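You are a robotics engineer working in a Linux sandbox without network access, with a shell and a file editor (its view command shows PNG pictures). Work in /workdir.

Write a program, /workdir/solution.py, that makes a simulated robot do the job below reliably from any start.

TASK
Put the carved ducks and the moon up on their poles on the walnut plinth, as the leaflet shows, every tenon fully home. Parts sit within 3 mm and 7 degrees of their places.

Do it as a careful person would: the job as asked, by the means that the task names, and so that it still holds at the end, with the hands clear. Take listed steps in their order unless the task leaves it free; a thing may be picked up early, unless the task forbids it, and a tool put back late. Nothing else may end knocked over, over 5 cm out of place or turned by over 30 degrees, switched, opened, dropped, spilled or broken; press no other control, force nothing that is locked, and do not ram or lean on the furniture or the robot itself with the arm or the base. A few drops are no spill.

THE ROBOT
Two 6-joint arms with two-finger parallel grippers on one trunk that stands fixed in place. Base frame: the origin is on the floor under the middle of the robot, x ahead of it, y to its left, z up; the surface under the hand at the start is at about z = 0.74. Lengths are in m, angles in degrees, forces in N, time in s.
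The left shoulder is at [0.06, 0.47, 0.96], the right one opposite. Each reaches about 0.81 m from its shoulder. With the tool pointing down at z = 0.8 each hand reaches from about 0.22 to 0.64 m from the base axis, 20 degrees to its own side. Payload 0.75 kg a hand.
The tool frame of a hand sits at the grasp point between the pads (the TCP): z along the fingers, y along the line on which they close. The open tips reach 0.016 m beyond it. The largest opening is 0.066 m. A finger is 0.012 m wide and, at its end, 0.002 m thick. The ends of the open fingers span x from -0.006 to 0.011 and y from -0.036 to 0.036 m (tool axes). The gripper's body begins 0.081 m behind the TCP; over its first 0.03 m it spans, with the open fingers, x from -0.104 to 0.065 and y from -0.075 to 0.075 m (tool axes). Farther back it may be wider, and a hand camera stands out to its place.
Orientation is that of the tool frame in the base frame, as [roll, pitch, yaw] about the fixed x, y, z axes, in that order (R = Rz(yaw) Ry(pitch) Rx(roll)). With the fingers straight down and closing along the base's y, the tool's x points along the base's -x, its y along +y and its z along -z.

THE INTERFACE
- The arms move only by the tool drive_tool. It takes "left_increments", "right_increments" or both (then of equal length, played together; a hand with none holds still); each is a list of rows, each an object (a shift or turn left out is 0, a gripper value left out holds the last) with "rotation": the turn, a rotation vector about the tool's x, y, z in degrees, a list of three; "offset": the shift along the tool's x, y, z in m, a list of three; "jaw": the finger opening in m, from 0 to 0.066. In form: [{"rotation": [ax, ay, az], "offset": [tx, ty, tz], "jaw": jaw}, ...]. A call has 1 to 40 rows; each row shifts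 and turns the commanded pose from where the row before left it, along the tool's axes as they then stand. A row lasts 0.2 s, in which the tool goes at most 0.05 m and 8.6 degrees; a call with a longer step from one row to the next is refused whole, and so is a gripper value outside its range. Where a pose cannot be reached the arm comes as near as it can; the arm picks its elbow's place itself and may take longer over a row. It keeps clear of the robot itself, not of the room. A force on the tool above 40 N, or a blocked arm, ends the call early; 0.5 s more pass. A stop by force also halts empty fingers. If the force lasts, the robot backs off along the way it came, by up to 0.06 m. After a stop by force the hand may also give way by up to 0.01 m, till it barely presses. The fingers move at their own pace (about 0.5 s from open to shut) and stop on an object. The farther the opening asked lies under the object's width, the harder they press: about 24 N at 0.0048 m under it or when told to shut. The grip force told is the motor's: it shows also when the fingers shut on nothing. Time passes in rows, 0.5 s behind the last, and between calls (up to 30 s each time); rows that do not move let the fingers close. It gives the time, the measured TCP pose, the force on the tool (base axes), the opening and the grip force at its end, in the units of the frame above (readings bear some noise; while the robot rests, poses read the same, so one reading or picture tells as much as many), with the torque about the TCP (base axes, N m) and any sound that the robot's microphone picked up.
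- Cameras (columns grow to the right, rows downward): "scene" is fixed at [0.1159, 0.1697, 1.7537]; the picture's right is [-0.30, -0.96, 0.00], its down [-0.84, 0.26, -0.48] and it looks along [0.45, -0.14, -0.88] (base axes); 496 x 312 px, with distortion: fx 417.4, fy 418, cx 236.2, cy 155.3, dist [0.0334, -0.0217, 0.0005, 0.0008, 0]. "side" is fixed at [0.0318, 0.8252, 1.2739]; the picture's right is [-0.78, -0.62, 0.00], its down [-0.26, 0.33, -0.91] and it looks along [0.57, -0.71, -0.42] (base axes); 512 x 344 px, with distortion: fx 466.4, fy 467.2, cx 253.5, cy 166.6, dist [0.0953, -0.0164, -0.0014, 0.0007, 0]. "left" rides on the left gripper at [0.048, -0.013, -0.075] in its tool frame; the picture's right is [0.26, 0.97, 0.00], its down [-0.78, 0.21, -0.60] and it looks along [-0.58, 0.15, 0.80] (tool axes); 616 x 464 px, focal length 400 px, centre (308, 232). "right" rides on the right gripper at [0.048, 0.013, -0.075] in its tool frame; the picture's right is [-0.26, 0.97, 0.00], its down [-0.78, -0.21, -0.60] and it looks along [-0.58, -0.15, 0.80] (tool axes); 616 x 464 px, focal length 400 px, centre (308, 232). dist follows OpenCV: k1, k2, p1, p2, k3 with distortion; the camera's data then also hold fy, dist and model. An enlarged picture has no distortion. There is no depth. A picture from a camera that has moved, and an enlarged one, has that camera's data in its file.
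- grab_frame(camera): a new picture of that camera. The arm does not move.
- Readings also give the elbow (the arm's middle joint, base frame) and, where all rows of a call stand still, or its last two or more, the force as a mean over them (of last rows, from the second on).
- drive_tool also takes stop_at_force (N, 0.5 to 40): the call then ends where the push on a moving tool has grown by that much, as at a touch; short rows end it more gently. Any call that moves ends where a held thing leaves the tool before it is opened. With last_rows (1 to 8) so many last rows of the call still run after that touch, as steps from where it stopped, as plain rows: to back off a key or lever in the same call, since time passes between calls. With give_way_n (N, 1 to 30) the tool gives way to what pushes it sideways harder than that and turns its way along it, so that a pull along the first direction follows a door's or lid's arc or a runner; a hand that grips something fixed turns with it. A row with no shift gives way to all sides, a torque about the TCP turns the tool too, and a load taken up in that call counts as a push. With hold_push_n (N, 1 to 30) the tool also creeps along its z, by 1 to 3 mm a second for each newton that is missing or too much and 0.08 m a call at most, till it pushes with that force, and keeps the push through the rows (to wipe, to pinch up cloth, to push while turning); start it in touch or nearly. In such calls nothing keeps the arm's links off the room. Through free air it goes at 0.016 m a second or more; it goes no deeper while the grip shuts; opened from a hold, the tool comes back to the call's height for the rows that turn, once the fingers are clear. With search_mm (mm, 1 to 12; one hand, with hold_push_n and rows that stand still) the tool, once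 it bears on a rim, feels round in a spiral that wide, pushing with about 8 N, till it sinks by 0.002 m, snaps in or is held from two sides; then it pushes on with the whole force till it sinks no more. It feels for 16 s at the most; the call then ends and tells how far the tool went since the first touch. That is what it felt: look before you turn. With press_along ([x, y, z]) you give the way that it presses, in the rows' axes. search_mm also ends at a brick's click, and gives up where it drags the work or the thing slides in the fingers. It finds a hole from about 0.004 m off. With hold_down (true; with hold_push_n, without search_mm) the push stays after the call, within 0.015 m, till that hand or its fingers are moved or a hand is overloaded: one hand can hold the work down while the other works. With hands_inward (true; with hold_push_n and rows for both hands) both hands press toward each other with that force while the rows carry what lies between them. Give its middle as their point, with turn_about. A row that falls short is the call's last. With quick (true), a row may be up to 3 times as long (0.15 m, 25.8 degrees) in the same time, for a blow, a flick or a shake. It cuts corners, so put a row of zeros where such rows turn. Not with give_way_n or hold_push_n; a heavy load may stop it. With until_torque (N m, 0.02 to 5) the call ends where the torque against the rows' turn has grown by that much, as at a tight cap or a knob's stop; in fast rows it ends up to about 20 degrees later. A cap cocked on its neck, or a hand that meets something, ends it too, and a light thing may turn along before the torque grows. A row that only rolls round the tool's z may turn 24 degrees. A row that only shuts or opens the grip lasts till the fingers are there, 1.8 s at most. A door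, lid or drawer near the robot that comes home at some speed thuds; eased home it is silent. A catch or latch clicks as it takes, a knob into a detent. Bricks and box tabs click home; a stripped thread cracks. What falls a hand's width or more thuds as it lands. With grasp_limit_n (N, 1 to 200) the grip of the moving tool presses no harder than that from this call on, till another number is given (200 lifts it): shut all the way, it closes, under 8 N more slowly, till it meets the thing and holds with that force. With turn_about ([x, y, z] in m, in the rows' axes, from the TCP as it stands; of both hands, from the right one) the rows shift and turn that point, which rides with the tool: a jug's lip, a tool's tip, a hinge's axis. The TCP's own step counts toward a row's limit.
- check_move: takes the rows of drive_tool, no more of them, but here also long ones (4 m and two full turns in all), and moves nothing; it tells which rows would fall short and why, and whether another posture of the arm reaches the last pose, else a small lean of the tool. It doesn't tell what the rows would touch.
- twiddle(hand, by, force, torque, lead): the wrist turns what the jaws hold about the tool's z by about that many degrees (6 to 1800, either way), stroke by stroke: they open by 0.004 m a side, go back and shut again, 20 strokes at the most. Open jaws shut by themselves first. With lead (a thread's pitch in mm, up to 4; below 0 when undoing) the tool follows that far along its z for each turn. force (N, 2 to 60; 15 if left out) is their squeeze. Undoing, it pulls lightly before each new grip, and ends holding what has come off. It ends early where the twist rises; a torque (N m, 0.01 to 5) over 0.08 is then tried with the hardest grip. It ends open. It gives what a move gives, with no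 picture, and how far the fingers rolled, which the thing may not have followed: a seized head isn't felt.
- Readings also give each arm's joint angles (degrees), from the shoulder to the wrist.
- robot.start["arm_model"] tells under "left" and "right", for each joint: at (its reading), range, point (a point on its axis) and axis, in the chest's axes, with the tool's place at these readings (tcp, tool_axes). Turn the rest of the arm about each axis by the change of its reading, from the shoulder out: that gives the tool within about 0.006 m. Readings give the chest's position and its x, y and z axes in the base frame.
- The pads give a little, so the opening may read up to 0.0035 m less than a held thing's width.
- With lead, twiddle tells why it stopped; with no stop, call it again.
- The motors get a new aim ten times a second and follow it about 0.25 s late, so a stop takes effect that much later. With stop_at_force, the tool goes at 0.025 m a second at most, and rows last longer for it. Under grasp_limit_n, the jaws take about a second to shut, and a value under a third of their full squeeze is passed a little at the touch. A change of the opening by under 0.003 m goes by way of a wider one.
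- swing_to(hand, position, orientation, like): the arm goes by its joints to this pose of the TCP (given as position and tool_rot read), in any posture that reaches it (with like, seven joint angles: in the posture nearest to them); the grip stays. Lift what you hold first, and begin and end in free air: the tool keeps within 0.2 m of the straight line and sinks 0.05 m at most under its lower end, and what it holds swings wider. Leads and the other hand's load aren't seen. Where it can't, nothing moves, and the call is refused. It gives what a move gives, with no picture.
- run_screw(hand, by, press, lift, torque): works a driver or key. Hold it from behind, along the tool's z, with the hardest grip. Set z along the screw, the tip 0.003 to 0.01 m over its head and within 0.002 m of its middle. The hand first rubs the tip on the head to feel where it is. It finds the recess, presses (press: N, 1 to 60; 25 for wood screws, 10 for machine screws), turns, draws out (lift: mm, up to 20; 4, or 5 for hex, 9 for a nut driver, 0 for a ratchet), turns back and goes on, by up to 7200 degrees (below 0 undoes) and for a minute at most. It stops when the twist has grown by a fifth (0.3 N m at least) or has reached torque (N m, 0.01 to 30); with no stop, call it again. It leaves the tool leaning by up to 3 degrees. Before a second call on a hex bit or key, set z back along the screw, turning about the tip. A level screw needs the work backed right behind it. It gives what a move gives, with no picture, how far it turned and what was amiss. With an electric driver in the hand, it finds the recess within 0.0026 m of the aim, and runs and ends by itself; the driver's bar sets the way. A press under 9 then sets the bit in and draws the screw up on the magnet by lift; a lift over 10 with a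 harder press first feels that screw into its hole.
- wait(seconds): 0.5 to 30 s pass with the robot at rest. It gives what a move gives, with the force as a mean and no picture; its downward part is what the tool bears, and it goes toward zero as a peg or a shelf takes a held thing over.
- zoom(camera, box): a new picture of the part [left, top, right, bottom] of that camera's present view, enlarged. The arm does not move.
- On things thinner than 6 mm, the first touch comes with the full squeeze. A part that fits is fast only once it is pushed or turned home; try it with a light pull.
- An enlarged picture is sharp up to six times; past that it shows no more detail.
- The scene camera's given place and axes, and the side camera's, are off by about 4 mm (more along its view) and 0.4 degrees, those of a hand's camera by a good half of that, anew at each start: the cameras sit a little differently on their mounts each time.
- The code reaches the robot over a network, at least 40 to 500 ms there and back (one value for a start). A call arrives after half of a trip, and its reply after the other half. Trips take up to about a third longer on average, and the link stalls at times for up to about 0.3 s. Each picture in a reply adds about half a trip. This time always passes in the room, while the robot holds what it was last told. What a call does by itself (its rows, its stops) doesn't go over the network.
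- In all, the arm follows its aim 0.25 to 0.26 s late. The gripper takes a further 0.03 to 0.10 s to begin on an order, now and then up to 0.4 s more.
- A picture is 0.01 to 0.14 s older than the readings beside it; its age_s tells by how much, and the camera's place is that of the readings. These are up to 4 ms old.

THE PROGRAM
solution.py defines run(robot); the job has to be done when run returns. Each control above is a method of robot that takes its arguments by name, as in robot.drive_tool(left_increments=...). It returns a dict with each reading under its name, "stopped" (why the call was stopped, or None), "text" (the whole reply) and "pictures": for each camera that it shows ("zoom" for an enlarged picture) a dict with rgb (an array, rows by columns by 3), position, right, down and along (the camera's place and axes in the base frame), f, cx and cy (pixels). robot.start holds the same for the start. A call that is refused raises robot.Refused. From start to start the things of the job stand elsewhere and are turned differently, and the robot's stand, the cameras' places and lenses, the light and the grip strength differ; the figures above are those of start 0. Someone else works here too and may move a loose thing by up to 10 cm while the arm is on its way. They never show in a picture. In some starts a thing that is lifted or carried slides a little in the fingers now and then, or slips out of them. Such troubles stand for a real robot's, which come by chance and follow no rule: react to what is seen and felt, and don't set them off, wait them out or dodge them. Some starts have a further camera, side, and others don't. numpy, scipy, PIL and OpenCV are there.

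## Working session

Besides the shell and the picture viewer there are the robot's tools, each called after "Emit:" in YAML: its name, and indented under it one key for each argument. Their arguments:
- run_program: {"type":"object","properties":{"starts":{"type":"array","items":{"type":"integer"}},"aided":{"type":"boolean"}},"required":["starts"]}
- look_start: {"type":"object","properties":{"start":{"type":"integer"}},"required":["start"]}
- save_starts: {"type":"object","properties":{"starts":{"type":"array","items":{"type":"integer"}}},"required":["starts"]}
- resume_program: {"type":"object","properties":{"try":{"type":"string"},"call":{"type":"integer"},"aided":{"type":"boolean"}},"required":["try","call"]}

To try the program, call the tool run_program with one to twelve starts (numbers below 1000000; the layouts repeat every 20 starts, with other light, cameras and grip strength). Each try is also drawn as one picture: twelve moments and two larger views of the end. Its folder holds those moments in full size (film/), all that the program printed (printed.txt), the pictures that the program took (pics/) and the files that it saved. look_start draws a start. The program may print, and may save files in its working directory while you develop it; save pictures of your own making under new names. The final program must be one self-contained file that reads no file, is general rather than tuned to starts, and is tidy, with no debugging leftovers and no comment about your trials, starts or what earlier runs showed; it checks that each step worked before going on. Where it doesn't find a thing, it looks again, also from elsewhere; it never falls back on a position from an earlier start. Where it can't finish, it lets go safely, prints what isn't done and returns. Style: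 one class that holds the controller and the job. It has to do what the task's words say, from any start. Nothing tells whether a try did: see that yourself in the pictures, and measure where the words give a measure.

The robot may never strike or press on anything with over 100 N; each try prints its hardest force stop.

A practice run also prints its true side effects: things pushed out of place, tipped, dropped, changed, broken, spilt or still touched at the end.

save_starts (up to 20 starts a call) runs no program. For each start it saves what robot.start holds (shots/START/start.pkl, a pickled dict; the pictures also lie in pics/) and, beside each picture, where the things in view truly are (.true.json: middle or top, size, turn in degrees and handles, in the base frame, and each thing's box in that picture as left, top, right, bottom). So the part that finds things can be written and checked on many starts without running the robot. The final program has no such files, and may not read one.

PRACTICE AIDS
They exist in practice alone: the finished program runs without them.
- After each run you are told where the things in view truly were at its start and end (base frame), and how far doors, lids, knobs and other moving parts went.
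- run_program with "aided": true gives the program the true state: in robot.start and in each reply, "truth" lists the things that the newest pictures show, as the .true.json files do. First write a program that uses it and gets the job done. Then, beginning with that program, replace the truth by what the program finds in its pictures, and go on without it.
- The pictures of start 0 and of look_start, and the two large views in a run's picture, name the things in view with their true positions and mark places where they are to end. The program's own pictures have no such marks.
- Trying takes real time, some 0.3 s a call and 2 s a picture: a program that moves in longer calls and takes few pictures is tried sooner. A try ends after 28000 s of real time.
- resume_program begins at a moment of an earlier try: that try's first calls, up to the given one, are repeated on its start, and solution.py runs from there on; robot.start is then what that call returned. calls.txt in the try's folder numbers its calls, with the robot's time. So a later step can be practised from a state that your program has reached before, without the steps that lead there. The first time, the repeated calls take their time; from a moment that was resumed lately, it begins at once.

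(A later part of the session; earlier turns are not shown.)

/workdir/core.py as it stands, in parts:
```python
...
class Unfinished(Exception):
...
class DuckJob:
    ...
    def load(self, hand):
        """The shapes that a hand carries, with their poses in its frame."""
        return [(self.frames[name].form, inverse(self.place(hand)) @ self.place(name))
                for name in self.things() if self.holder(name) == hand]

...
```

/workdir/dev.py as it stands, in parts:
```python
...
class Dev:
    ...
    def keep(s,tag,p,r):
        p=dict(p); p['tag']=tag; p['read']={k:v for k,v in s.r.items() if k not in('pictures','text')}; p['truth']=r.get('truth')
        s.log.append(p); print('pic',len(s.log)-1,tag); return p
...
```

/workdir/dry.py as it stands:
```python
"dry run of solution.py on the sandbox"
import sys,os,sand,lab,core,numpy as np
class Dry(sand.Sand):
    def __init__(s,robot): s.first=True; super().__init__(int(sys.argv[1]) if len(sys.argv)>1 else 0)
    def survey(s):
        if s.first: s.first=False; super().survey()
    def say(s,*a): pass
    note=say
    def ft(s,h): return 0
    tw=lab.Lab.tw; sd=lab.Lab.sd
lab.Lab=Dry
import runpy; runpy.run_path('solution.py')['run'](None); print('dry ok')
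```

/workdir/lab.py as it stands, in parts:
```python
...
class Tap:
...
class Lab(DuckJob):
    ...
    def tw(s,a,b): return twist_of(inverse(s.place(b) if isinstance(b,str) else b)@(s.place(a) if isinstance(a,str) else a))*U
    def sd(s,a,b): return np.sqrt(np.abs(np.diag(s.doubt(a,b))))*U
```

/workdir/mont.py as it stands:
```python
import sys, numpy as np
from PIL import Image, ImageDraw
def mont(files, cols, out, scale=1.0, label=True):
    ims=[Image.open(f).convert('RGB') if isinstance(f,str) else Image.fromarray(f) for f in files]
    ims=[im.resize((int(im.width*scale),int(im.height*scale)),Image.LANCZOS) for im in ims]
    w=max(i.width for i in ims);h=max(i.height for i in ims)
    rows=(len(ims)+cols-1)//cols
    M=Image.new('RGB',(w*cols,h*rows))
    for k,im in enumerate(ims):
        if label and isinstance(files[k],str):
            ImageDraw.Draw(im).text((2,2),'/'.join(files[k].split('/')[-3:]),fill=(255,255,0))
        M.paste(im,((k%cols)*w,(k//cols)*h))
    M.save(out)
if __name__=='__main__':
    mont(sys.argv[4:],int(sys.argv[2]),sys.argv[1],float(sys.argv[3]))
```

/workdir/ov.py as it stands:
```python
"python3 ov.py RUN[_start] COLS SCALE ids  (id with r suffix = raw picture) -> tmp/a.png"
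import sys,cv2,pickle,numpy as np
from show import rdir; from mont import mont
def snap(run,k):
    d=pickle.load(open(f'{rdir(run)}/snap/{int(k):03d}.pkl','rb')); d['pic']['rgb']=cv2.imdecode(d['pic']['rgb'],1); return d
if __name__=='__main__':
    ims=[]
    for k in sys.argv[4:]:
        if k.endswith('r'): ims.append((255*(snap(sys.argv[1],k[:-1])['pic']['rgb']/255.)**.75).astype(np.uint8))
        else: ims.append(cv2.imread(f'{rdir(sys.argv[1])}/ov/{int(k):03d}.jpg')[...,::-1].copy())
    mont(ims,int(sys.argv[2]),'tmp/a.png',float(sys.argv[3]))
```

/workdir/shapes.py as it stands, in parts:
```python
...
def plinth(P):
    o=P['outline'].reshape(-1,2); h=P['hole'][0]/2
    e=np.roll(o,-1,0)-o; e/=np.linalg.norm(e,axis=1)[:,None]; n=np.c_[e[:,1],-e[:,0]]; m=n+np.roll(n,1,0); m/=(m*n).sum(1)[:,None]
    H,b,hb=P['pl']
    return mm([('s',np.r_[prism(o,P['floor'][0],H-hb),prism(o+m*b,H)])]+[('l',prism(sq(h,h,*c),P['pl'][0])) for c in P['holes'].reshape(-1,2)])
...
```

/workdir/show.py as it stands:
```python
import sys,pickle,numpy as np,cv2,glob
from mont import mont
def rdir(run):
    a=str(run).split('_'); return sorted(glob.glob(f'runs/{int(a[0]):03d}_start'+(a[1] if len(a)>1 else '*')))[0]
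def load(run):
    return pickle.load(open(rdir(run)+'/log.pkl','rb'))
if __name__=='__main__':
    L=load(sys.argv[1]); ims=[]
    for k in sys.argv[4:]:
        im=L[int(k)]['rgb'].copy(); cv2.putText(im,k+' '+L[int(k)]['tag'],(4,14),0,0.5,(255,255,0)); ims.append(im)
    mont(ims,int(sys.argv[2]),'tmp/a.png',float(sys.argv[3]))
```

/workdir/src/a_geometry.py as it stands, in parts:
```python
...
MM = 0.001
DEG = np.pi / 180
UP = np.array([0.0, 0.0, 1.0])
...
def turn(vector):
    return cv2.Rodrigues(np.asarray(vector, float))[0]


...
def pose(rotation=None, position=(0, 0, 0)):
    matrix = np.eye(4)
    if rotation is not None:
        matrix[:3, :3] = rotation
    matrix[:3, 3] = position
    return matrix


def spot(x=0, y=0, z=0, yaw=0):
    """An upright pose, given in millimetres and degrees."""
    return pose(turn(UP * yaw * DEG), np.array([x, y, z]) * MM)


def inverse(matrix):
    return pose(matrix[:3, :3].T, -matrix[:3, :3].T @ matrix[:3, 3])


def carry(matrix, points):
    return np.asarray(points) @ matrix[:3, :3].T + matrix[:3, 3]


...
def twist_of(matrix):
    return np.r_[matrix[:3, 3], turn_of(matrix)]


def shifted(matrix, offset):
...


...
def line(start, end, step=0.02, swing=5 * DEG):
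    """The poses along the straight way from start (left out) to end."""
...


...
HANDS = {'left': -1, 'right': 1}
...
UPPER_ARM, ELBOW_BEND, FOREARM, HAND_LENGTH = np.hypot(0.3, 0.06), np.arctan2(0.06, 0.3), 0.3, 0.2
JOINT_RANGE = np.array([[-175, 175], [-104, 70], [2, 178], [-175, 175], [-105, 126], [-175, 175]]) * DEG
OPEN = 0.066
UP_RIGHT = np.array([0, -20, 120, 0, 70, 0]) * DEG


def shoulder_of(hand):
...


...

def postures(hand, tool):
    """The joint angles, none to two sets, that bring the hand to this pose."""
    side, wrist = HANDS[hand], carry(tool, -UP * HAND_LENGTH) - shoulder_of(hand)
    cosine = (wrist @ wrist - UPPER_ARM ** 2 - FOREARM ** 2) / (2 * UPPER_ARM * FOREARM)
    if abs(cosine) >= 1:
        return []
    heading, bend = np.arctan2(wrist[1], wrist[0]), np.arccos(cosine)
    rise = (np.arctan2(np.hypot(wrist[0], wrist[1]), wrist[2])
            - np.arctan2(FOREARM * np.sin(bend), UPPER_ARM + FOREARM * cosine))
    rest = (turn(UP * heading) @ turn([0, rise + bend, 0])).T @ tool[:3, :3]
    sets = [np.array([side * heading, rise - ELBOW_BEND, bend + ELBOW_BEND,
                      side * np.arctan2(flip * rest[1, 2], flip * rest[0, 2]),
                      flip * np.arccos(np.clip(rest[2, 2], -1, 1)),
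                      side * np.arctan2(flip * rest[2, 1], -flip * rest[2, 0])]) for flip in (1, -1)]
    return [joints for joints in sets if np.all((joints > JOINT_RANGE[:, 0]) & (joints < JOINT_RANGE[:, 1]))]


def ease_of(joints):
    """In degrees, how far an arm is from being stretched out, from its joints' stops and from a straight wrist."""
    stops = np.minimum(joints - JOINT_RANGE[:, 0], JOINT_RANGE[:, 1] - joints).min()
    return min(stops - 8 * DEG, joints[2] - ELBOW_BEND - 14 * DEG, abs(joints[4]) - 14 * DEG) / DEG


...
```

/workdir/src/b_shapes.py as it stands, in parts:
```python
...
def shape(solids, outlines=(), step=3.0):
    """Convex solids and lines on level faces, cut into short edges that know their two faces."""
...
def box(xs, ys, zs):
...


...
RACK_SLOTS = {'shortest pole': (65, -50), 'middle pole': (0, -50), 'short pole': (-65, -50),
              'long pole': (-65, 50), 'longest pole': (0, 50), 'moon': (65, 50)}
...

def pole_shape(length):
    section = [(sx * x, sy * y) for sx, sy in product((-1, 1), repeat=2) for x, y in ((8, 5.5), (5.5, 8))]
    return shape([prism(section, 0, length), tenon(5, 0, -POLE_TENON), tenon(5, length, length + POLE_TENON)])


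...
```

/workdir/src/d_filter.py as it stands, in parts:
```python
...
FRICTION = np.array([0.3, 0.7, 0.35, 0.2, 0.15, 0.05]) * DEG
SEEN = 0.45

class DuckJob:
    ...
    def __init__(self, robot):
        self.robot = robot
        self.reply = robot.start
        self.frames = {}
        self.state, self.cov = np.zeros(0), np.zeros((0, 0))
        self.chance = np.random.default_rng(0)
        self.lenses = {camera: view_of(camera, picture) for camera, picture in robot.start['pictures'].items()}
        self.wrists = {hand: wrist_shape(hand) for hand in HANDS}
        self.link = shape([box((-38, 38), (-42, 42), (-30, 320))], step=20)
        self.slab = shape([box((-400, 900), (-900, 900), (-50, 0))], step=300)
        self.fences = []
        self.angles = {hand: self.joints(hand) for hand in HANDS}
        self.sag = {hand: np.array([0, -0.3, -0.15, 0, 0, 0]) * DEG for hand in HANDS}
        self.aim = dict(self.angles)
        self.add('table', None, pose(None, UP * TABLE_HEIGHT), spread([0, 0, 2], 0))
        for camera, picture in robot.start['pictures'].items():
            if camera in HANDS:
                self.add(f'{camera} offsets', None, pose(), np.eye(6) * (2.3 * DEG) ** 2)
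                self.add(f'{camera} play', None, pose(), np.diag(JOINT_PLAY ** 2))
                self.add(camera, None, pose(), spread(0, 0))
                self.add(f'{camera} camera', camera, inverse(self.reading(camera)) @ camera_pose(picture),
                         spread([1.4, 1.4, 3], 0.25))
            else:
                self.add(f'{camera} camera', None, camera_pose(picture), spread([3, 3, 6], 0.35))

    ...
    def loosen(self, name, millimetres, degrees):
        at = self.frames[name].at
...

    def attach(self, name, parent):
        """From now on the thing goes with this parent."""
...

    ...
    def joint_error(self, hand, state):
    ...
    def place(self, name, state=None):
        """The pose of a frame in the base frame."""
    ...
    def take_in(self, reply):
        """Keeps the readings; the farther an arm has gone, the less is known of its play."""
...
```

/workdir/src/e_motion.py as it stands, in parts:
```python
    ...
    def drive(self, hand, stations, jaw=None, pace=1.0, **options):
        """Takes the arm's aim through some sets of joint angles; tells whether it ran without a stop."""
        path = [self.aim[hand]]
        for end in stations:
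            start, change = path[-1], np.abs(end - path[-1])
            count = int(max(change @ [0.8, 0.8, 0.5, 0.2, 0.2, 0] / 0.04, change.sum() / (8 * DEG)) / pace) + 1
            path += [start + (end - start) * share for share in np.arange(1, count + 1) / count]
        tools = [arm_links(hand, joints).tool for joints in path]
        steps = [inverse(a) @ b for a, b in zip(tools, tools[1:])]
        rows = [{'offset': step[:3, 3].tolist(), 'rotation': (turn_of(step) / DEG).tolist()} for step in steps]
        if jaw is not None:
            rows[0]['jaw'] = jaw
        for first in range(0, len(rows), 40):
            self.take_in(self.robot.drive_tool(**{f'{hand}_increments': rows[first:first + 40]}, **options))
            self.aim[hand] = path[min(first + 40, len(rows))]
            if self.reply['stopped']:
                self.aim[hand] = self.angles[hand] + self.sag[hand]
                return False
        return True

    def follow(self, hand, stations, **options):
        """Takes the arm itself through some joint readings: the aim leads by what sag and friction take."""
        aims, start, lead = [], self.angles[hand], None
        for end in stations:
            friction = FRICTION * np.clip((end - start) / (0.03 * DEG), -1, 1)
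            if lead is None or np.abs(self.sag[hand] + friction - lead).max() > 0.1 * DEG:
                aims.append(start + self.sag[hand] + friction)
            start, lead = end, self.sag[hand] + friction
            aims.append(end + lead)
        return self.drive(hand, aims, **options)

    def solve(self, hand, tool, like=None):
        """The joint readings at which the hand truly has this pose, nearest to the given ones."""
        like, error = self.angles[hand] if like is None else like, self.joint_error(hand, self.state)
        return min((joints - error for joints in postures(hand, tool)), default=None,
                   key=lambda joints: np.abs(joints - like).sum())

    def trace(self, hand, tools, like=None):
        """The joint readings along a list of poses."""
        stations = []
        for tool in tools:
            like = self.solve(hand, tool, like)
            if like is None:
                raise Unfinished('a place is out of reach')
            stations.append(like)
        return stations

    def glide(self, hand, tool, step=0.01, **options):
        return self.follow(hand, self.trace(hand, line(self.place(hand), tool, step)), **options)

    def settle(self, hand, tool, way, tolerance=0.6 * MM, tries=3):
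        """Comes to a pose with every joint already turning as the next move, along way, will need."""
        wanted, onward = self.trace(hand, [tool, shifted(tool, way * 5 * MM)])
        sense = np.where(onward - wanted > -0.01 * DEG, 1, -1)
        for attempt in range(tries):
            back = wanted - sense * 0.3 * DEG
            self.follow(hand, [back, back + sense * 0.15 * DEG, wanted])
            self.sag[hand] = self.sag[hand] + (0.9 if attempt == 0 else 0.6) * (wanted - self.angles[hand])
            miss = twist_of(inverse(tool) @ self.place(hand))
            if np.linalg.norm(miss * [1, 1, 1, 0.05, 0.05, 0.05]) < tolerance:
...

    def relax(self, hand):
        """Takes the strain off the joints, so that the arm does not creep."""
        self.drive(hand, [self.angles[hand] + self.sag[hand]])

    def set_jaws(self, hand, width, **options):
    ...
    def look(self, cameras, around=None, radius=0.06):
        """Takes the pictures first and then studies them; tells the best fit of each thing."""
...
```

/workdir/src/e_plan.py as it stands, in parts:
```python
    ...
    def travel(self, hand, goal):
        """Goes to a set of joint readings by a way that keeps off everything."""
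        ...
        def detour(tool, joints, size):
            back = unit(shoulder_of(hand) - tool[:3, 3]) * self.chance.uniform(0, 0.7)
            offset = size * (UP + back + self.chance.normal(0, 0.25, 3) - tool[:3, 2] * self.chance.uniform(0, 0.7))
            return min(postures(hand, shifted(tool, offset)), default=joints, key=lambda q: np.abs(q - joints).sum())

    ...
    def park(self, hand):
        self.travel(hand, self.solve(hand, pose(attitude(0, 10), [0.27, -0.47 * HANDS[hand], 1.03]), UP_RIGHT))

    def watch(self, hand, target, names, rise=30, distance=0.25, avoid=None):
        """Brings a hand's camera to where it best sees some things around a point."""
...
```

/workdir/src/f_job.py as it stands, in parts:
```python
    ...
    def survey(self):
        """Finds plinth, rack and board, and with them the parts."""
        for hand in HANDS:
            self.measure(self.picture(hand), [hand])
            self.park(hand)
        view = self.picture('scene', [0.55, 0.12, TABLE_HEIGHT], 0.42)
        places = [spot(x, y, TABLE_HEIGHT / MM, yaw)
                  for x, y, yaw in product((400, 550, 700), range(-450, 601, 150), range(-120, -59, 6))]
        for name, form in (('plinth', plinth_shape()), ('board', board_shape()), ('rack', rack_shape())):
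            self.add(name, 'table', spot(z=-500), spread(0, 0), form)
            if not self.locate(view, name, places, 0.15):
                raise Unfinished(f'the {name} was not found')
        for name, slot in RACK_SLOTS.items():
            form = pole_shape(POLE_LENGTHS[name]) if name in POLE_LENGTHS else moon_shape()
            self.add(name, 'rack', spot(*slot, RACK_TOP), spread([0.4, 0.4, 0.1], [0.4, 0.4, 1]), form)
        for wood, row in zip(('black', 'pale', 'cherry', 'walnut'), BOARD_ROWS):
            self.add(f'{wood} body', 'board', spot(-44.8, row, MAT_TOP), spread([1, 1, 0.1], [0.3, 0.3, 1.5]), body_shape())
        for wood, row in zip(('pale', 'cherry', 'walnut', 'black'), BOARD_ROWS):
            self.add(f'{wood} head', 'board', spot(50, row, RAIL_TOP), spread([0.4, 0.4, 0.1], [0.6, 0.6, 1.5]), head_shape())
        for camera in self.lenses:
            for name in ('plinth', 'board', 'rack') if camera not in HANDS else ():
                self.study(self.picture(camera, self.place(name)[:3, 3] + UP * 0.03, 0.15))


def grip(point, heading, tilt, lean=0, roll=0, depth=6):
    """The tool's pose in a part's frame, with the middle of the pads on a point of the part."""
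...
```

```bash
cd /workdir && ls runs/013_start0/pics | head -20; ls runs/011_start3/pics | head; head -30 runs/013_start0/notes.txt | cut -c1-220
```

```text
000_left.json
000_left.png
000_right.json
000_right.png
000_scene.json
000_scene.png
000_side.json
000_side.png
001_zoom.json
001_zoom.png
005_zoom.json
005_zoom.png
009_zoom.json
009_zoom.png
010_zoom.json
010_zoom.png
011_zoom.json
011_zoom.png
012_zoom.json
012_zoom.png
000_left.json
000_left.png
000_right.json
000_right.png
000_scene.json
000_scene.png
000_side.json
000_side.png
[1] measure 0 left {'left': 0.9}
[4] measure 1 right {'right': 0.91}
[8] measure 3 scene {'plinth': 0.89}
[9] measure 4 scene {'board': 0.78}
[10] measure 5 scene {'rack': 0.36}
[11] measure 6 scene {'rack': 0.69}
[12] pic 7 scene f1115 0.4s plinth:0.88 board:0.81 rack:0.84 shortest_pole:0.76 moon:0.79 black_body:0.84 pale_body:0.84 cherry_body:0.86 walnut_body:0.85
[13] pic 8 scene f1153 0.5s plinth:0.87 board:0.80 black_body:0.88 pale_body:0.87 cherry_body:0.87 walnut_body:0.87 pale_head:0.71 cherry_head:0.76 walnut_head:0.77 black_head:0.78
[14] pic 9 scene f1089 0.3s plinth:0.89 rack:0.79 shortest_pole:0.76 middle_pole:0.80 short_pole:0.80 long_pole:0.81 longest_pole:0.78 moon:0.78
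[15] pic 10 side f1154 1.2s plinth:0.84 board:0.89 rack:0.71 shortest_pole:0.80 middle_pole:0.81 moon:0.76 black_body:0.80
[16] pic 11 side f1394 0.2s plinth:0.81 board:0.87 black_body:0.74 pale_body:0.69
[17] pic 12 side f940 0.4s plinth:0.78 rack:0.87 shortest_pole:0.80 middle_pole:0.81 short_pole:0.79 long_pole:0.80 longest_pole:0.82 moon:0.78
[21] pic 13 right f400 0.5s plinth:0.85 rack:0.84 long_pole:0.80 longest_pole:0.81 moon:0.82
[27] pic 14 left f400 0.8s plinth:0.82 rack:0.82 shortest_pole:0.74 middle_pole:0.80 short_pole:0.88 longest_pole:0.73 moon:0.83
[36] pic 15 left f400 0.4s plinth:0.80 rack:0.80 shortest_pole:0.78 middle_pole:0.86 longest_pole:0.73 moon:0.81
[36] pre [ 0.43 -3.85  1.41  1.38  0.59  0.71] [0.25 0.25 0.48 0.41 0.27 0.39]
[43] pic 16 left f400 0.4s plinth:0.89 rack:0.81 shortest_pole:0.83 middle_pole:0.87 longest_pole:0.76 moon:0.87
[43] pic 17 side f2350 0.2s rack:0.81 middle_pole:0.80 moon:0.77
[43] at [-0.3  -1.32  0.91  0.1  -0.03  0.31] [0.18 0.14 0.46 0.33 0.27 0.31]
[47] at [0.26 0.28 0.62 0.   0.11 0.31] (array([ 0.8, -1.9, -0.1]), array([ 0.01,  0.1 , -0.08]), 40.2, 0.0)
[48] shut [0.36 0.07 0.48 0.08 0.15 0.31] (array([0.3, 0.1, 0.5]), array([ 0.1 , -0.12, -0.05]), 14.8, 24.6)
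[51] pic 18 left f400 1.0s plinth:0.89 rack:0.85 shortest_pole:0.83 middle_pole:0.88
[51] pic 19 side f2788 0.2s rack:0.67 middle_pole:0.77 moon:0.86
[51] in rack [ 64.88 -50.04  25.28   0.17   0.09   1.02] [-0.02 -0.12  0.9   0.57  0.4   0.67]
[52] lift 2 [ 63.56 -50.92  26.43  -0.22  -0.14   1.75] (array([ 1.9, -0.7, -3.9]), array([-0.02, -0.13,  0.08]), 14.8, 24.3)
[53] lift 5 [ 65.78 -51.83  28.87  -0.46   0.04   1.02] (array([ 3.4, -2.1, -5.7]), array([ 0.01, -0.01,  0.  ]), 14.8, 24.5)
[54] lift 9 [ 65.12 -51.4   33.05  -0.31  -0.43   1.77] (array([ 2.1, -2.2, -6. ]), array([-0.02, -0.09,  0.08]), 14.8, 23.9)
[55] lift 14 [ 64.48 -52.52  37.17  -0.69  -0.35   1.93] (array([ 2. ,  0.2, -5. ]), array([-0.02, -0.12,  0.1 ]), 14.8, 23.6)
[56] lift 20 [ 66.5  -52.46  43.29  -0.66  -0.27   0.99] (array([ 4.6, -4.3, -3.3]), array([-0.06,  0.09, -0.03]), 14.8, 23.8)
[57] lift 30 [ 65.24 -54.61  50.    -1.24  -0.44   1.71] (array([-0.2, -0.6, -5. ]), array([ 0.02, -0.09,  0.08]), 14.8, 23.7)
```

```bash
cd /workdir && ls runs/013_start0/pics/00[5-9]* runs/011_start3/pics/00[5-9]*; python3 mont.py tmp/a.png 2 1.5 runs/013_start0/pics/009_zoom.png runs/013_start0/pics/005_zoom.png runs/011_start3/pics/00[6-9]_zoom.png shots/0/pics/000_right.png; ls runs/013_start0 runs/013_start0/film
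```

```text
runs/013_start0/pics/005_zoom.json
runs/013_start0/pics/005_zoom.png
runs/013_start0/pics/009_zoom.json
runs/013_start0/pics/009_zoom.png
runs/013_start0:
calls.txt
data.pkl
film
film.png
notes.txt
ov
pics
printed.txt
replies.txt
snap
solution.py

runs/013_start0/film:
00_0s.png
01_29s.png
02_45s.png
03_67s.png
04_91s.png
05_103s.png
06_123s.png
07_137s.png
08_168s.png
09_199s.png
10_222s.png
11_261s.pngls: cannot access 'runs/011_start3/pics/00[5-9]*': No such file or directory
Traceback (most recent call last):
  File "/workdir/mont.py", line 15, in <module>
    mont(sys.argv[4:],int(sys.argv[2]),sys.argv[1],float(sys.argv[3]))
    ~~~~^^^^^^^^^^^^^^^^^^^^^^^^^^^^^^^^^^^^^^^^^^^^^^^^^^^^^^^^^^^^^^
  File "/workdir/mont.py", line 4, in mont
    ims=[Image.open(f).convert('RGB') if isinstance(f,str) else Image.fromarray(f) for f in files]
         ~~~~~~~~~~^^^
FileNotFoundError: [Errno 2] No such file or directory: 'runs/011_start3/pics/00[6-9]_zoom.png'
```

View /workdir/tmp/a.png

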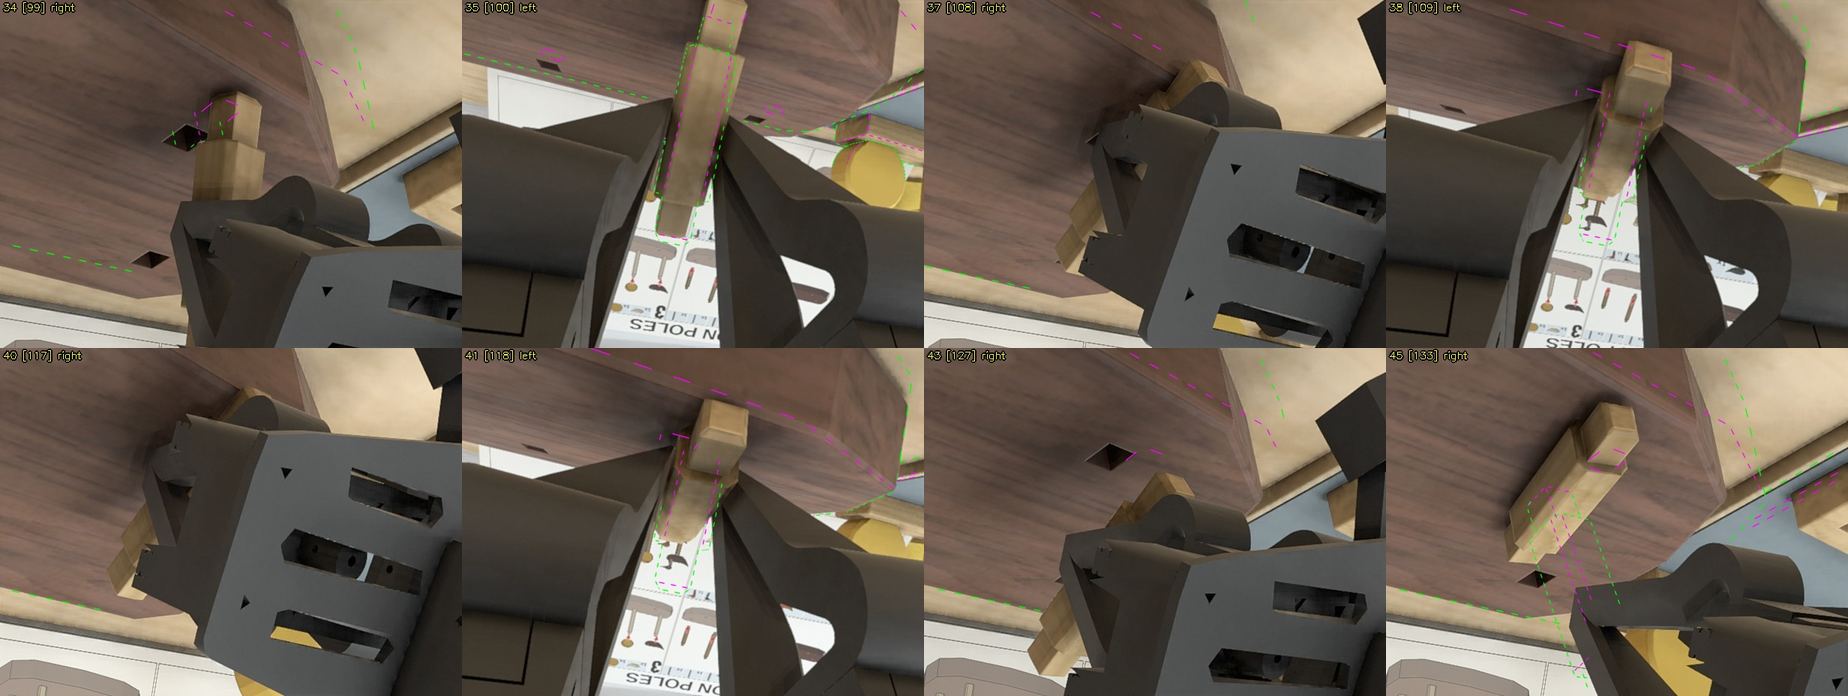

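```bash
cd /workdir && ls runs/013_start0/pics | sed -n 9,30p | tr '\n' ' '; python3 - <<'E'
import ov,cv2,numpy as np
from mont import mont
ims=[ov.snap('13',k)['pic']['rgb'] for k in (8,11)]+[cv2.imread('shots/0/pics/000_right.png')[...,::-1].copy(),cv2.imread('runs/013_start0/film/02_45s.png')[...,::-1].copy()]
mont(ims,2,'tmp/a.png',1.2)
E
```

```text
001_zoom.json 001_zoom.png 005_zoom.json 005_zoom.png 009_zoom.json 009_zoom.png 010_zoom.json 010_zoom.png 011_zoom.json 011_zoom.png 012_zoom.json 012_zoom.png 013_zoom.json 013_zoom.png 015_zoom.json 015_zoom.png 016_zoom.json 016_zoom.png 017_zoom.json 017_zoom.png 018_zoom.json 018_zoom.png 
```

View /workdir/tmp/a.png

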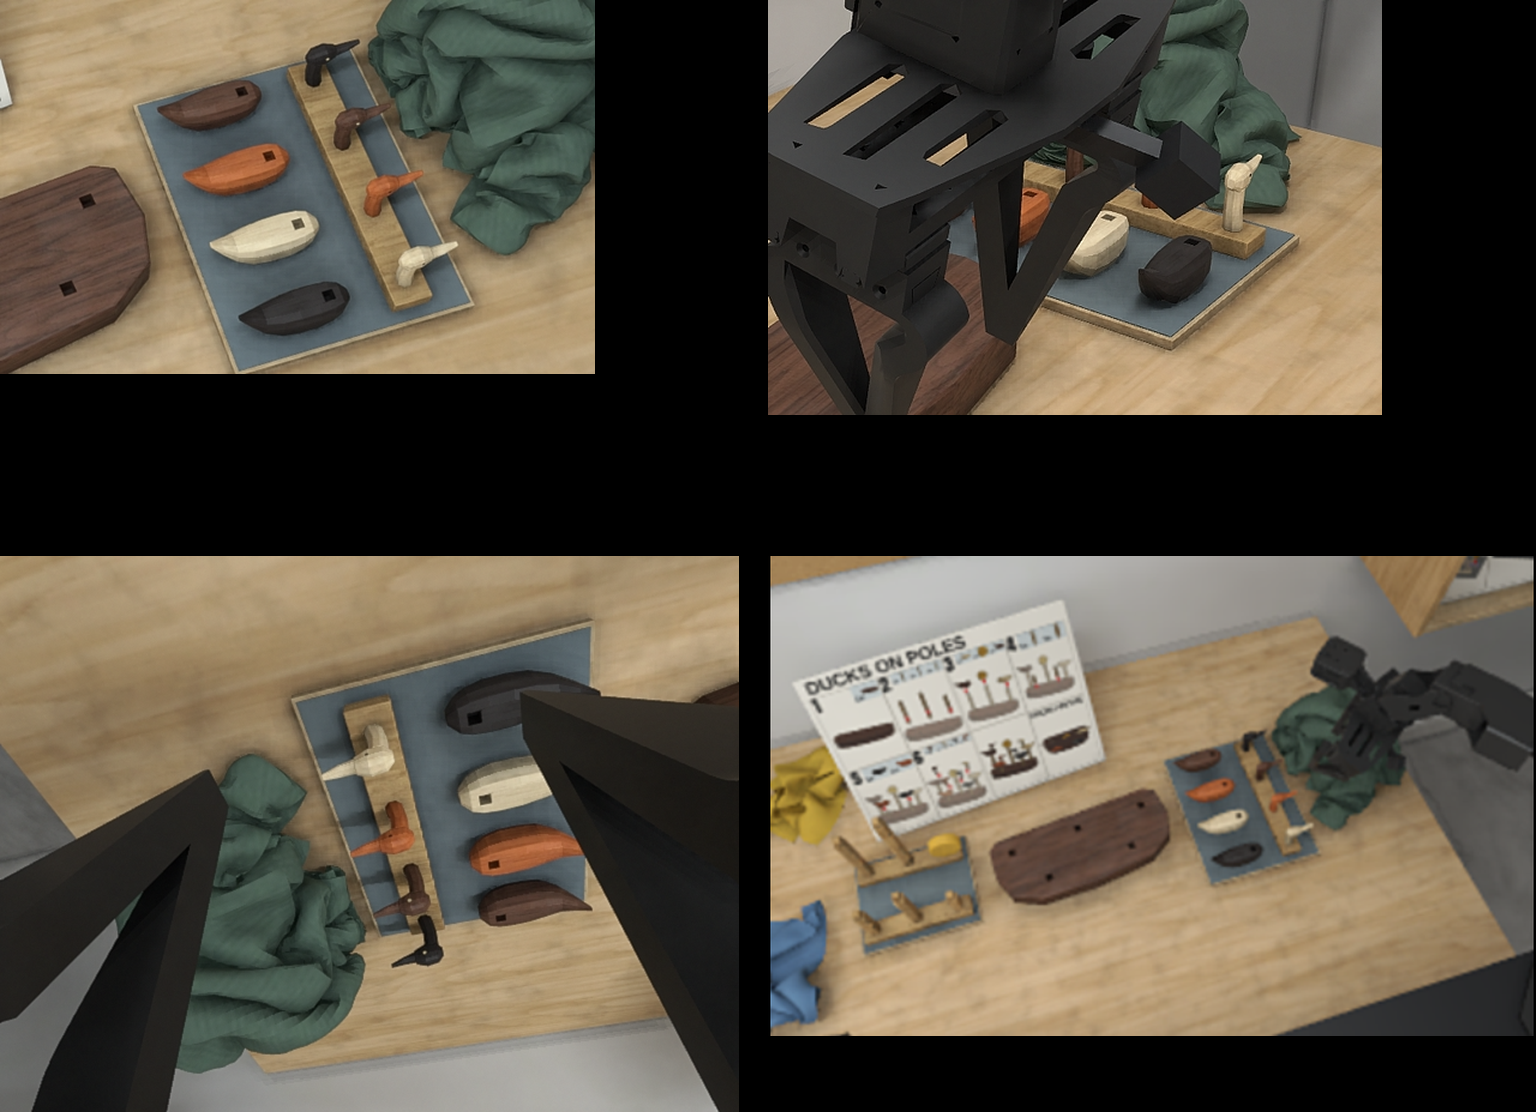

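```bash
cd /workdir && cat > tmp/hull.py <<'E'
import sys; sys.path.insert(0,'/workdir')
import pickle,numpy as np,cv2
xs,ys,zs=np.arange(.40,.78,.01),np.arange(-.50,-.2,.01),np.arange(.745,.93,.005)
P=np.stack(np.meshgrid(xs,ys,zs,indexing='ij'),-1).reshape(-1,3)
out=np.zeros(len(P)); n=0
for st in range(20):
    S=pickle.load(open(f'shots/{st}/start.pkl','rb'))
    for c in('scene','side'):
        if c not in S['pictures']: continue
        p=S['pictures'][c]; R=np.c_[p['right'],p['down'],p['along']]; X=(P-p['position'])@R
        K=np.array([[p['f'],0,p['cx']],[0,p.get('fy',p['f']),p['cy']],[0,0,1]])
        uv=cv2.projectPoints(X,np.zeros(3),np.zeros(3),K,np.array(p.get('dist',[0]*5),float))[0][:,0].round().astype(int)
        im=p['rgb'].astype(float); H,W=im.shape[:2]; ok=(uv[:,0]>=0)&(uv[:,0]<W)&(uv[:,1]>=0)&(uv[:,1]<H)
        g=(im[...,1]>im[...,0]*1.1)|(im.max(2)<75); g=cv2.dilate(g.astype(np.uint8),np.ones((2,2)))
        out[ok]+=1-g[uv[ok,1],uv[ok,0]]; n+=1
V=(out<=2).reshape(len(xs),len(ys),len(zs)); Hh=(V*(zs-.74)).max(2)*1000
print(n); print('x\\y ',*[f'{y*100:3.0f}' for y in ys[::-1][3:22]])
for i in range(0,len(xs),2): print(f'{xs[i]:.2f}',*[f'{v:3.0f}' for v in Hh[i,::-1][3:22]])
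E
python3 tmp/hull.py; python3 - <<'E'
import re,glob
for f in glob.glob('/workdir/shots/*/pics/*.true.json')[:60]:
    import json
    for t in json.load(open(f)):
        if 'leaf' in t['name'] or 'yellow' in t['name']: print(f,t); break
E
```

```text
40
x\y  -24 -25 -26 -27 -28 -29 -30 -31 -32 -33 -34 -35 -36 -37 -38 -39 -40 -41 -42
0.40   0   0   0   0   0   0   0   0   0   0   0   0   0   0   0   0   0   0   0
0.42   0   0   0   0   0   0   0   0   0   0   0   0   0   0   0   0   0   0   0
0.44   0   0   0   0   0   0   0   0   0   0   0   0   0   0   0   0   0   0   0
0.46   0   0   0   0   0   0   0   0   0   0   0   0   0   0   0   0   0   0   0
0.48   0   0   0   0   0  55  60   0   0   0   0   0   0   0   0   0   0   0   0
0.50   0   0   0   0  65  70  65  70  60  70  60  55  50  40  20   0   0   0   0
0.52   0   0   0  90   0  70  70  80  75  70  70  65  60  55  55  50  45  35  30
0.54   0   0 130 100 115 125 120 115 120 100 110 115 120  70  60  55  50  45  40
0.56   0 100 105 140 115  75 130 135  95 115 125 135 135 130 125 120 115 110 100
0.58   0   0 135 140 145 120  80  85 115 125 135 145 140 140 135 130 130 120 120
0.60   0  95 100 140 145  70 100 110 120 135 145 145 140 140 135 135 130 130 125
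0.62  90  90 135 140 145  95 105 120 135 140 140 140 140 140 140 135 135 130 125
0.64   0   0  60  80  90 105 120 125 130 130 135 135 135 135 135 130 130 130 125
0.66   0   0   0  55 100 110 115 115 120 120 120 125 125 120 125 125 125 115 110
0.68   0   0   0   0   0  50  75  80  90  95  95  90 105 105 110 110 110 100  85
0.70   0   0   0   0   0   0   0   0  15  30  40  45  50  40  35  65  50  65  70
0.72   0   0   0   0   0   0   0   0   0   0   0   0   0   0   0   0   0   0   0
0.74   0   0   0   0   0   0   0   0   0   0   0   0   0   0   0   0   0   0   0
0.76   0   0   0   0   0   0   0   0   0   0   0   0   0   0   0   0   0   0   0Traceback (most recent call last):
  File "<stdin>", line 5, in <module>
TypeError: string indices must be integers, not 'str'
```

```bash
cd /workdir && python3 - <<'E'
import re
s=open('src/a_geometry.py').read()
old=s[s.index('def postures'):s.index('def ease_of')]
new='''def posture(hand, tool):
    """The joint angles that bring the hand to this pose with the wrist bent the usual way, or None."""
    side, wrist = HANDS[hand], carry(tool, -UP * HAND_LENGTH) - shoulder_of(hand)
    cosine = (wrist @ wrist - UPPER_ARM ** 2 - FOREARM ** 2) / (2 * UPPER_ARM * FOREARM)
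    if abs(cosine) >= 1:
        return None
    heading, bend = np.arctan2(wrist[1], wrist[0]), np.arccos(cosine)
    rise = (np.arctan2(np.hypot(wrist[0], wrist[1]), wrist[2])
            - np.arctan2(FOREARM * np.sin(bend), UPPER_ARM + FOREARM * cosine))
    rest = (turn(UP * heading) @ turn([0, rise + bend, 0])).T @ tool[:3, :3]
    joints = np.array([side * heading, rise - ELBOW_BEND, bend + ELBOW_BEND, side * np.arctan2(rest[1, 2], rest[0, 2]),
                       np.arccos(np.clip(rest[2, 2], -1, 1)), side * np.arctan2(rest[2, 1], -rest[2, 0])])
    return joints if np.all((joints > JOINT_RANGE[:, 0]) & (joints < JOINT_RANGE[:, 1])) else None


'''
s=s.replace(old,new).replace("UP_RIGHT = np.array([0, -20, 120, 0, 70, 0]) * DEG\n","")
s=s.replace("abs(joints[4]) - 14 * DEG","joints[4] - 14 * DEG")
open('src/a_geometry.py','w').write(s)

s=open('src/d_filter.py').read()
s=s.replace("        self.sag = {hand: np.array([0, -0.3, -0.15, 0, 0, 0]) * DEG for hand in HANDS}\n","")
s=s.replace("SEEN = 0.45","SAG = np.array([0, -0.3, -0.15, 0, 0, 0]) * DEG\nSEEN = 0.45")
s=s.replace("self.aim = dict(self.angles)","self.aim = {hand: self.angles[hand] + SAG for hand in HANDS}")
open('src/d_filter.py','w').write(s)

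s=open('src/e_motion.py').read()
s=s.replace("self.sag[hand]","SAG")
old=s[s.index('    def follow'):s.index('    def relax')]
new='''    def follow(self, hand, stations, **options):
        """Takes the arm itself through some joint readings: the aim leads by what sag and friction take."""
        aims, start, lead = [], self.angles[hand], self.aim[hand] - self.angles[hand] - SAG
        for end in stations:
            before, lead = lead, np.where(np.abs(end - start) > 0.01 * DEG, FRICTION * np.sign(end - start), lead)
            if np.abs(lead - before).max() > 0.1 * DEG:
                aims.append(start + SAG + lead)
            aims.append(end + SAG + lead)
            start = end
        through = self.drive(hand, aims, **options)
        self.aim[hand] = self.angles[hand] + SAG + lead * through
        return through

    def solve(self, hand, tool):
        """The joint readings at which the hand truly has this pose, or None."""
        joints = posture(hand, tool)
        return None if joints is None else joints - self.joint_error(hand, self.state)

    def trace(self, hand, tools):
        """The joint readings along a list of poses."""
        stations = [self.solve(hand, tool) for tool in tools]
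        if any(joints is None for joints in stations):
            raise Unfinished('a place is out of reach')
        return stations

    def glide(self, hand, tool, step=0.01, **options):
        return self.follow(hand, self.trace(hand, line(self.place(hand), tool, step)), **options)

    def settle(self, hand, tool, way, tolerance=0.6 * MM, tries=3):
        """Comes to a pose with every joint already turning as the next move, along way, will need."""
        wanted, onward = self.trace(hand, [tool, shifted(tool, way * 5 * MM)])
        sense = np.where(onward - wanted > -0.01 * DEG, 1, -1)
        for _ in range(tries):
            self.follow(hand, [wanted - sense * 0.3 * DEG, wanted - sense * 0.15 * DEG, wanted])
            miss = twist_of(inverse(tool) @ self.place(hand))
            if np.linalg.norm(miss * [1, 1, 1, 0.05, 0.05, 0.05]) < tolerance:
                break

'''
s=s.replace(old,new)
open('src/e_motion.py','w').write(s)

s=open('src/e_plan.py').read()
s=s.replace("            return min(postures(hand, shifted(tool, offset)), default=joints, key=lambda q: np.abs(q - joints).sum())",
"            found = posture(hand, shifted(tool, offset))\n            return joints if found is None or ease_of(found) < 0 else found")
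s=s.replace(", UP_RIGHT))","))")
open('src/e_plan.py','w').write(s)

s=open('src/f_job.py').read()
s=s.replace("        for name, slot in RACK_SLOTS.items():","        self.fences = [(form, self.place(name)) for name, form in clutter_shapes().items()]\n        for name, slot in RACK_SLOTS.items():")
open('src/f_job.py','w').write(s)
s=open('src/b_shapes.py').read()
s=s.replace("def pole_shape","""def clutter_shapes():
    \"\"\"The room that is left to other things: beside the board, beside the rack and behind the plinth.\"\"\"
    return {'board': shape([np.r_[box((112, 320), (-100, 150), (0, 25)), box((160, 280), (0, 130), [145])]], step=15),
            'rack': shape([box((-330, -135), (-160, 100), (0, 55))], step=15),
            'plinth': shape([np.r_[box((-380, 120), (160, 350), [0]), box((-380, 120), (260, 350), [280])]], step=25)}


def pole_shape""")
open('src/b_shapes.py','w').write(s)

s=open('lab.py').read()
s+='''    def keep(s,tag,**extra):
        os.makedirs('ck',exist_ok=True)
        d={k:v for k,v in vars(s).items() if k not in('robot','notes','data')}; d['reply']={k:v for k,v in s.reply.items() if k not in('pictures','arm_model','truth')}
        pickle.dump((s.robot.n,d,extra),open(f'ck/{tag}.pkl','wb')); s.say('checkpoint',tag)
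    @classmethod
    def resume(cls,robot,run,tag):
        from glob import glob
        a=str(run).split('_'); f=sorted(glob(f'/workdir/runs/{int(a[0]):03d}_*start'+(a[1] if len(a)>1 else '*')+f'/ck/{tag}.pkl'))[0]
        n,d,extra=pickle.load(open(f,'rb')); s=cls.__new__(cls); vars(s).update(d); s.robot=Tap(robot); s.robot.n=n
        s.notes=open('notes.txt','w'); os.makedirs('ov',exist_ok=True); os.makedirs('snap',exist_ok=True); s.extra=extra; s.data=[]
        s.take_in(s.robot.wait(seconds=0.5)); return s
'''
open('lab.py','w').write(s)
s=open('dry.py').read().replace("    note=say","    note=keep=say"); open('dry.py','w').write(s)
E
./mk.sh; cat > solution.py <<'E'
import sys; sys.path.insert(0,'/workdir')
from lab import *
def run(robot):
    j=Lab(robot); h='left'; j.survey(); n='shortest pole'; P=lambda n:j.place(n); at=lambda n,z=0:carry(P(n),UP*z*MM)
    j.watch('right',at('plinth',40),['plinth'],50,0.3); j.look(['right']); j.park('right')
    j.watch(h,at('rack',30),['rack'],50); j.look([h])
    G=grip((0,0,27),90,45); goal=lambda b=0:P(n)@G@pose(None,[0,0,-b*MM])
    j.set_jaws(h,0.04)
    j.travel(h,j.solve(h,goal(60))); j.say('arrive',j.tw(h,goal(60))); j.glide(h,goal(40)); way=goal()[:3,2]
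    j.settle(h,goal(30),way,0.002); j.look([h]); j.say('pre',j.tw(h,goal(30)),j.sd(h,n))
    j.glide(h,goal(5)); j.settle(h,goal(),way); j.look([h,'side'],at(n,20)); j.say('at',j.tw(h,goal()),j.sd(h,n))
    j.settle(h,goal(),way); j.relax(h); j.say('at',j.tw(h,goal()),j.ft(h))
    j.set_jaws(h,0); j.loosen(n,0.5,1); j.look([h],at(n,20),0.04); j.say('in rack',j.tw(n,'rack'),j.tw(h,goal()))
    j.keep('shut')
    j.attach(n,h); T0=P(h)
    for z in(4,9,16,30):
        j.glide(h,shifted(T0,UP*z*MM)); j.say('lift',z,j.tw(n,'rack'),j.ft(h))
    j.loosen(n,2,3); j.loosen('rack',[2,2,0],[0,0,1]); j.look([h,'side','scene'],at(n,20),0.05); j.say('grip',j.tw(h,goal()),j.sd(h,n))
    seat=lambda:P('plinth')@spot(-72,-29,37); tool=lambda z:seat()@spot(z=z)@inverse(P(n))@P(h)
    j.glide(h,shifted(P(h),UP*0.05)); j.travel(h,j.solve(h,tool(50))); j.say('arrive',j.tw(h,tool(50))); j.glide(h,tool(35)); j.watch('right',seat()[:3,3]+UP*.02,['plinth',n],25); j.look(['right']); j.look([h,'right'],seat()[:3,3]+UP*.03,0.08); j.glide(h,tool(22))
    for k in range(2):
        j.settle(h,tool(17),-UP); j.relax(h); j.look(['right',h,'side','scene'],seat()[:3,3]+UP*.02,0.05); j.say('hover',j.tw(n,seat()),j.sd(n,'plinth'))
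    j.settle(h,tool(16),-UP,0.0005,4); j.say('hover',j.tw(n,seat()),j.ft(h))
    j.keep('hover',G=G)
    T0=tool(16); st=j.trace(h,[shifted(T0,-UP*z*MM) for z in range(0,37,3)]); lead=j.aim[h]-st[0]
    for k,q in enumerate(st[1:]):
        j.drive(h,[q+lead],pace=0.1); j.say('down',16-3*k-3,j.tw(n,seat()),j.ft(h))
        if k in(5,11):
            j.loosen(n,1,1); j.loosen('plinth',[1,1,0],[0,0,.5]); j.look(['right',h,'side'],seat()[:3,3]+UP*.02,0.05); j.say('seen',j.tw(n,seat()),j.tw(h,goal()))
    j.relax(h); j.say('relax',j.tw(n,seat()),j.ft(h)); T0=P(h); j.keep('home')
    for z in(2,4,7,10):
        j.glide(h,shifted(T0,UP*z*MM)); j.say('pull',z,j.tw(n,seat()),j.ft(h))
        if j.tw(n,seat())[2]>4: break
    j.loosen(n,2,1); j.look(['right','side'],seat()[:3,3]+UP*.02,0.05); j.say('seen',j.tw(n,seat()),j.tw(h,goal()))
    j.relax(h); j.attach(n,'plinth'); j.set_jaws(h,0.04); j.glide(h,goal(40)); j.loosen(n,[.3,.3,4],1); j.look(['right','side'],seat()[:3,3]+UP*.02,0.05); j.say('end',j.tw(n,seat()))
E
python3 dry.py 0
```

```text
Traceback (most recent call last):
  File "/workdir/dry.py", line 12, in <module>
    import runpy; runpy.run_path('solution.py')['run'](None); print('dry ok')
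                  ~~~~~~~~~~~~~~~~~~~~~~~~~~~~~~~~~~~~^^^^^^
  File "solution.py", line 24, in run
    j.keep('hover',G=G)
    ~~~~~~^^^^^^^^^^^^^
TypeError: Dry.say() got an unexpected keyword argument 'G'
```

```bash
cd /workdir && sed -i 's/def say(s,\*a)/def say(s,*a,**k)/' dry.py && python3 dry.py 0
```

```text
dry ok
```

Emit:
run_program:
  starts: [0]

```text
start 0: the program ran to its end; ended at 234 s after 119 calls; force stops 0; side effects: none; picture: runs/014_start0/film.png
truly, at the start (base frame, m): walnut plinth middle [0.546, 0.125, 0.758], turned -85.0 degrees; shortest pole middle [0.51, 0.345, 0.787], turned -90.0 degrees; cherry duck body middle [0.587, -0.11, 0.767], turned -90.0 degrees; cherry duck head middle [0.523, -0.216, 0.781], turned -90.0 degrees; short pole middle [0.51, 0.475, 0.8], turned -90.0 degrees; black duck body middle [0.459, -0.11, 0.767], turned -90.0 degrees; black duck head middle [0.651, -0.216, 0.781], turned -90.0 degrees; middle pole middle [0.51, 0.41, 0.812], turned -90.0 degrees; pale duck body middle [0.523, -0.11, 0.767], turned -90.0 degrees; pale duck head middle [0.459, -0.216, 0.781], turned -90.0 degrees; long pole middle [0.61, 0.475, 0.825], turned -90.0 degrees; walnut duck body middle [0.651, -0.11, 0.767], turned -90.0 degrees; walnut duck head middle [0.587, -0.216, 0.781], turned -90.0 degrees; longest pole middle [0.61, 0.41, 0.837], turned -90.0 degrees; gilded moon middle [0.61, 0.345, 0.789], turned -90.0 degrees; duck board middle [0.555, -0.155, 0.751], turned -90.0 degrees
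truly, at the end (base frame, m): walnut plinth middle [0.545, 0.125, 0.758], turned -84.0 degrees; shortest pole middle [0.509, 0.193, 0.799], turned -84.0 degrees; cherry duck body middle [0.587, -0.11, 0.767], turned -90.0 degrees; cherry duck head middle [0.523, -0.216, 0.781], turned -90.0 degrees; short pole middle [0.51, 0.476, 0.8], turned -90.0 degrees; black duck body middle [0.459, -0.11, 0.767], turned -90.0 degrees; black duck head middle [0.651, -0.216, 0.781], turned -90.0 degrees; middle pole middle [0.51, 0.411, 0.812], turned -90.0 degrees; pale duck body middle [0.523, -0.11, 0.767], turned -90.0 degrees; pale duck head middle [0.459, -0.216, 0.781], turned -90.0 degrees; long pole middle [0.61, 0.475, 0.825], turned -90.0 degrees; walnut duck body middle [0.651, -0.11, 0.767], turned -90.0 degrees; walnut duck head middle [0.587, -0.216, 0.781], turned -90.0 degrees; longest pole middle [0.61, 0.41, 0.837], turned -90.0 degrees; gilded moon middle [0.61, 0.345, 0.789], turned -90.0 degrees; pole board middle [0.56, 0.411, 0.757], turned -90.0 degrees
0.12 0.13 0.15 0.1  0.25]
[86] hover [ 0.33 -0.65 14.79 -0.03  0.14 -0.02] (array([1. , 0.7, 2.6]), array([-0.04,  0.07, -0.03]), 15.0, 24.4)
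[86] checkpoint hover
[87] down 13 [ 0.55 -0.65 13.27  0.1   0.12 -0.02] (array([ 0.7, -0.7,  3.6]), array([ 0.04,  0.05, -0.04]), 15.0, 23.8)
[88] down 10 [-0.33 -0.26 10.62  0.25  0.27  0.05] (array([0.5, 0.5, 4.6]), array([ 0.1 , -0.09,  0.02]), 15.0, 24.2)
[89] down 7 [-0.   -0.32  8.02  0.26  0.3  -0.1 ] (array([0.2, 1.1, 3.3]), array([ 0.1 , -0.09,  0.06]), 15.0, 23.6)
[90] down 4 [-0.38 -0.23  4.9   0.27  0.33 -0.09] (array([0.7, 1.6, 3.5]), array([ 0.08, -0.05,  0.02]), 15.0, 24.6)
[91] down 1 [-0.59 -0.09  1.77  0.26  0.39 -0.03] (array([0.8, 2.1, 4.1]), array([ 0.05, -0.09, -0.03]), 15.0, 24.0)
[92] down -2 [-0.54  0.04 -0.51  0.33  0.24  0.  ] (array([-1.3,  0.8,  5.9]), array([ 0.04,  0.09, -0.02]), 15.0, 23.8)
[96] seen [ 0.15  0.13  0.18  0.73  0.51 -0.22] [-0.72 -0.05 -0.37  0.82 -0.51  0.27]
[97] down -5 [ 0.24  0.84 -0.13  1.01  0.45 -0.16] (array([-5.1,  4.4, 11.7]), array([ 0.  ,  0.26, -0.1 ]), 15.100000000000001, 23.9)
[98] down -8 [ 0.2   1.4  -0.34  1.21  0.46 -0.15] (array([-8.1,  6.5, 13.7]), array([-0.01,  0.22, -0.09]), 15.0, 23.8)
[99] down -11 [ 0.44  2.91 -0.48  1.6   0.51  0.03] (array([-10. ,   8.2,  16.8]), array([ 0.07,  0.25, -0.1 ]), 15.100000000000001, 23.8)
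[100] down -14 [ 0.57  4.12 -0.83  1.93  0.56  0.1 ] (array([-10.6,   9.8,  18.1]), array([ 0.11,  0.2 , -0.12]), 15.100000000000001, 24.0)
[101] down -17 [ 0.6   4.87 -1.24  2.12  0.51  0.17] (array([-11.5,   9.5,  20.4]), array([ 0.16,  0.18, -0.1 ]), 15.100000000000001, 24.1)
[102] down -20 [ 0.32  6.36 -3.15  2.45  0.56  0.07] (array([-11.7,   9.1,  22. ]), array([ 0.42, -0.03,  0.18]), 15.100000000000001, 23.5)
[106] seen [-0.66  4.4   0.05  1.89  1.48  0.9 ] [ 0.57 -0.11  2.62  2.15 -1.01  0.13]
[107] relax [-0.65  4.18  0.2   1.91  1.39  1.21] (array([-4.6,  3.4,  2.2]), array([ 0.  , -0.11, -0.04]), 15.0, 24.2)
[107] checkpoint home
[108] pull 2 [-0.76  3.85  0.39  1.87  1.23  1.49] (array([ 3.6, -4.1, -5.3]), array([-0.07, -0.11, -0.09]), 15.0, 24.1)
[109] pull 4 [-0.82  3.1   0.59  1.64  1.23  1.65] (array([ 4.3, -3.1, -7.1]), array([-0.07, -0.28,  0.08]), 15.0, 23.7)
[110] pull 7 [-1.03  2.22  4.93  1.46  1.61  0.87] (array([ 4.1, -5.2, -7.6]), array([0.03, 0.05, 0.1 ]), 15.0, 23.6)
[113] seen [-0.04  0.38  8.67 -3.6   1.01 -0.21] [ 2.28 -0.22  3.02  1.31 -6.1  -0.24]
[119] end [-0.36 -0.47  9.71 -0.28  0.05  0.04]
```

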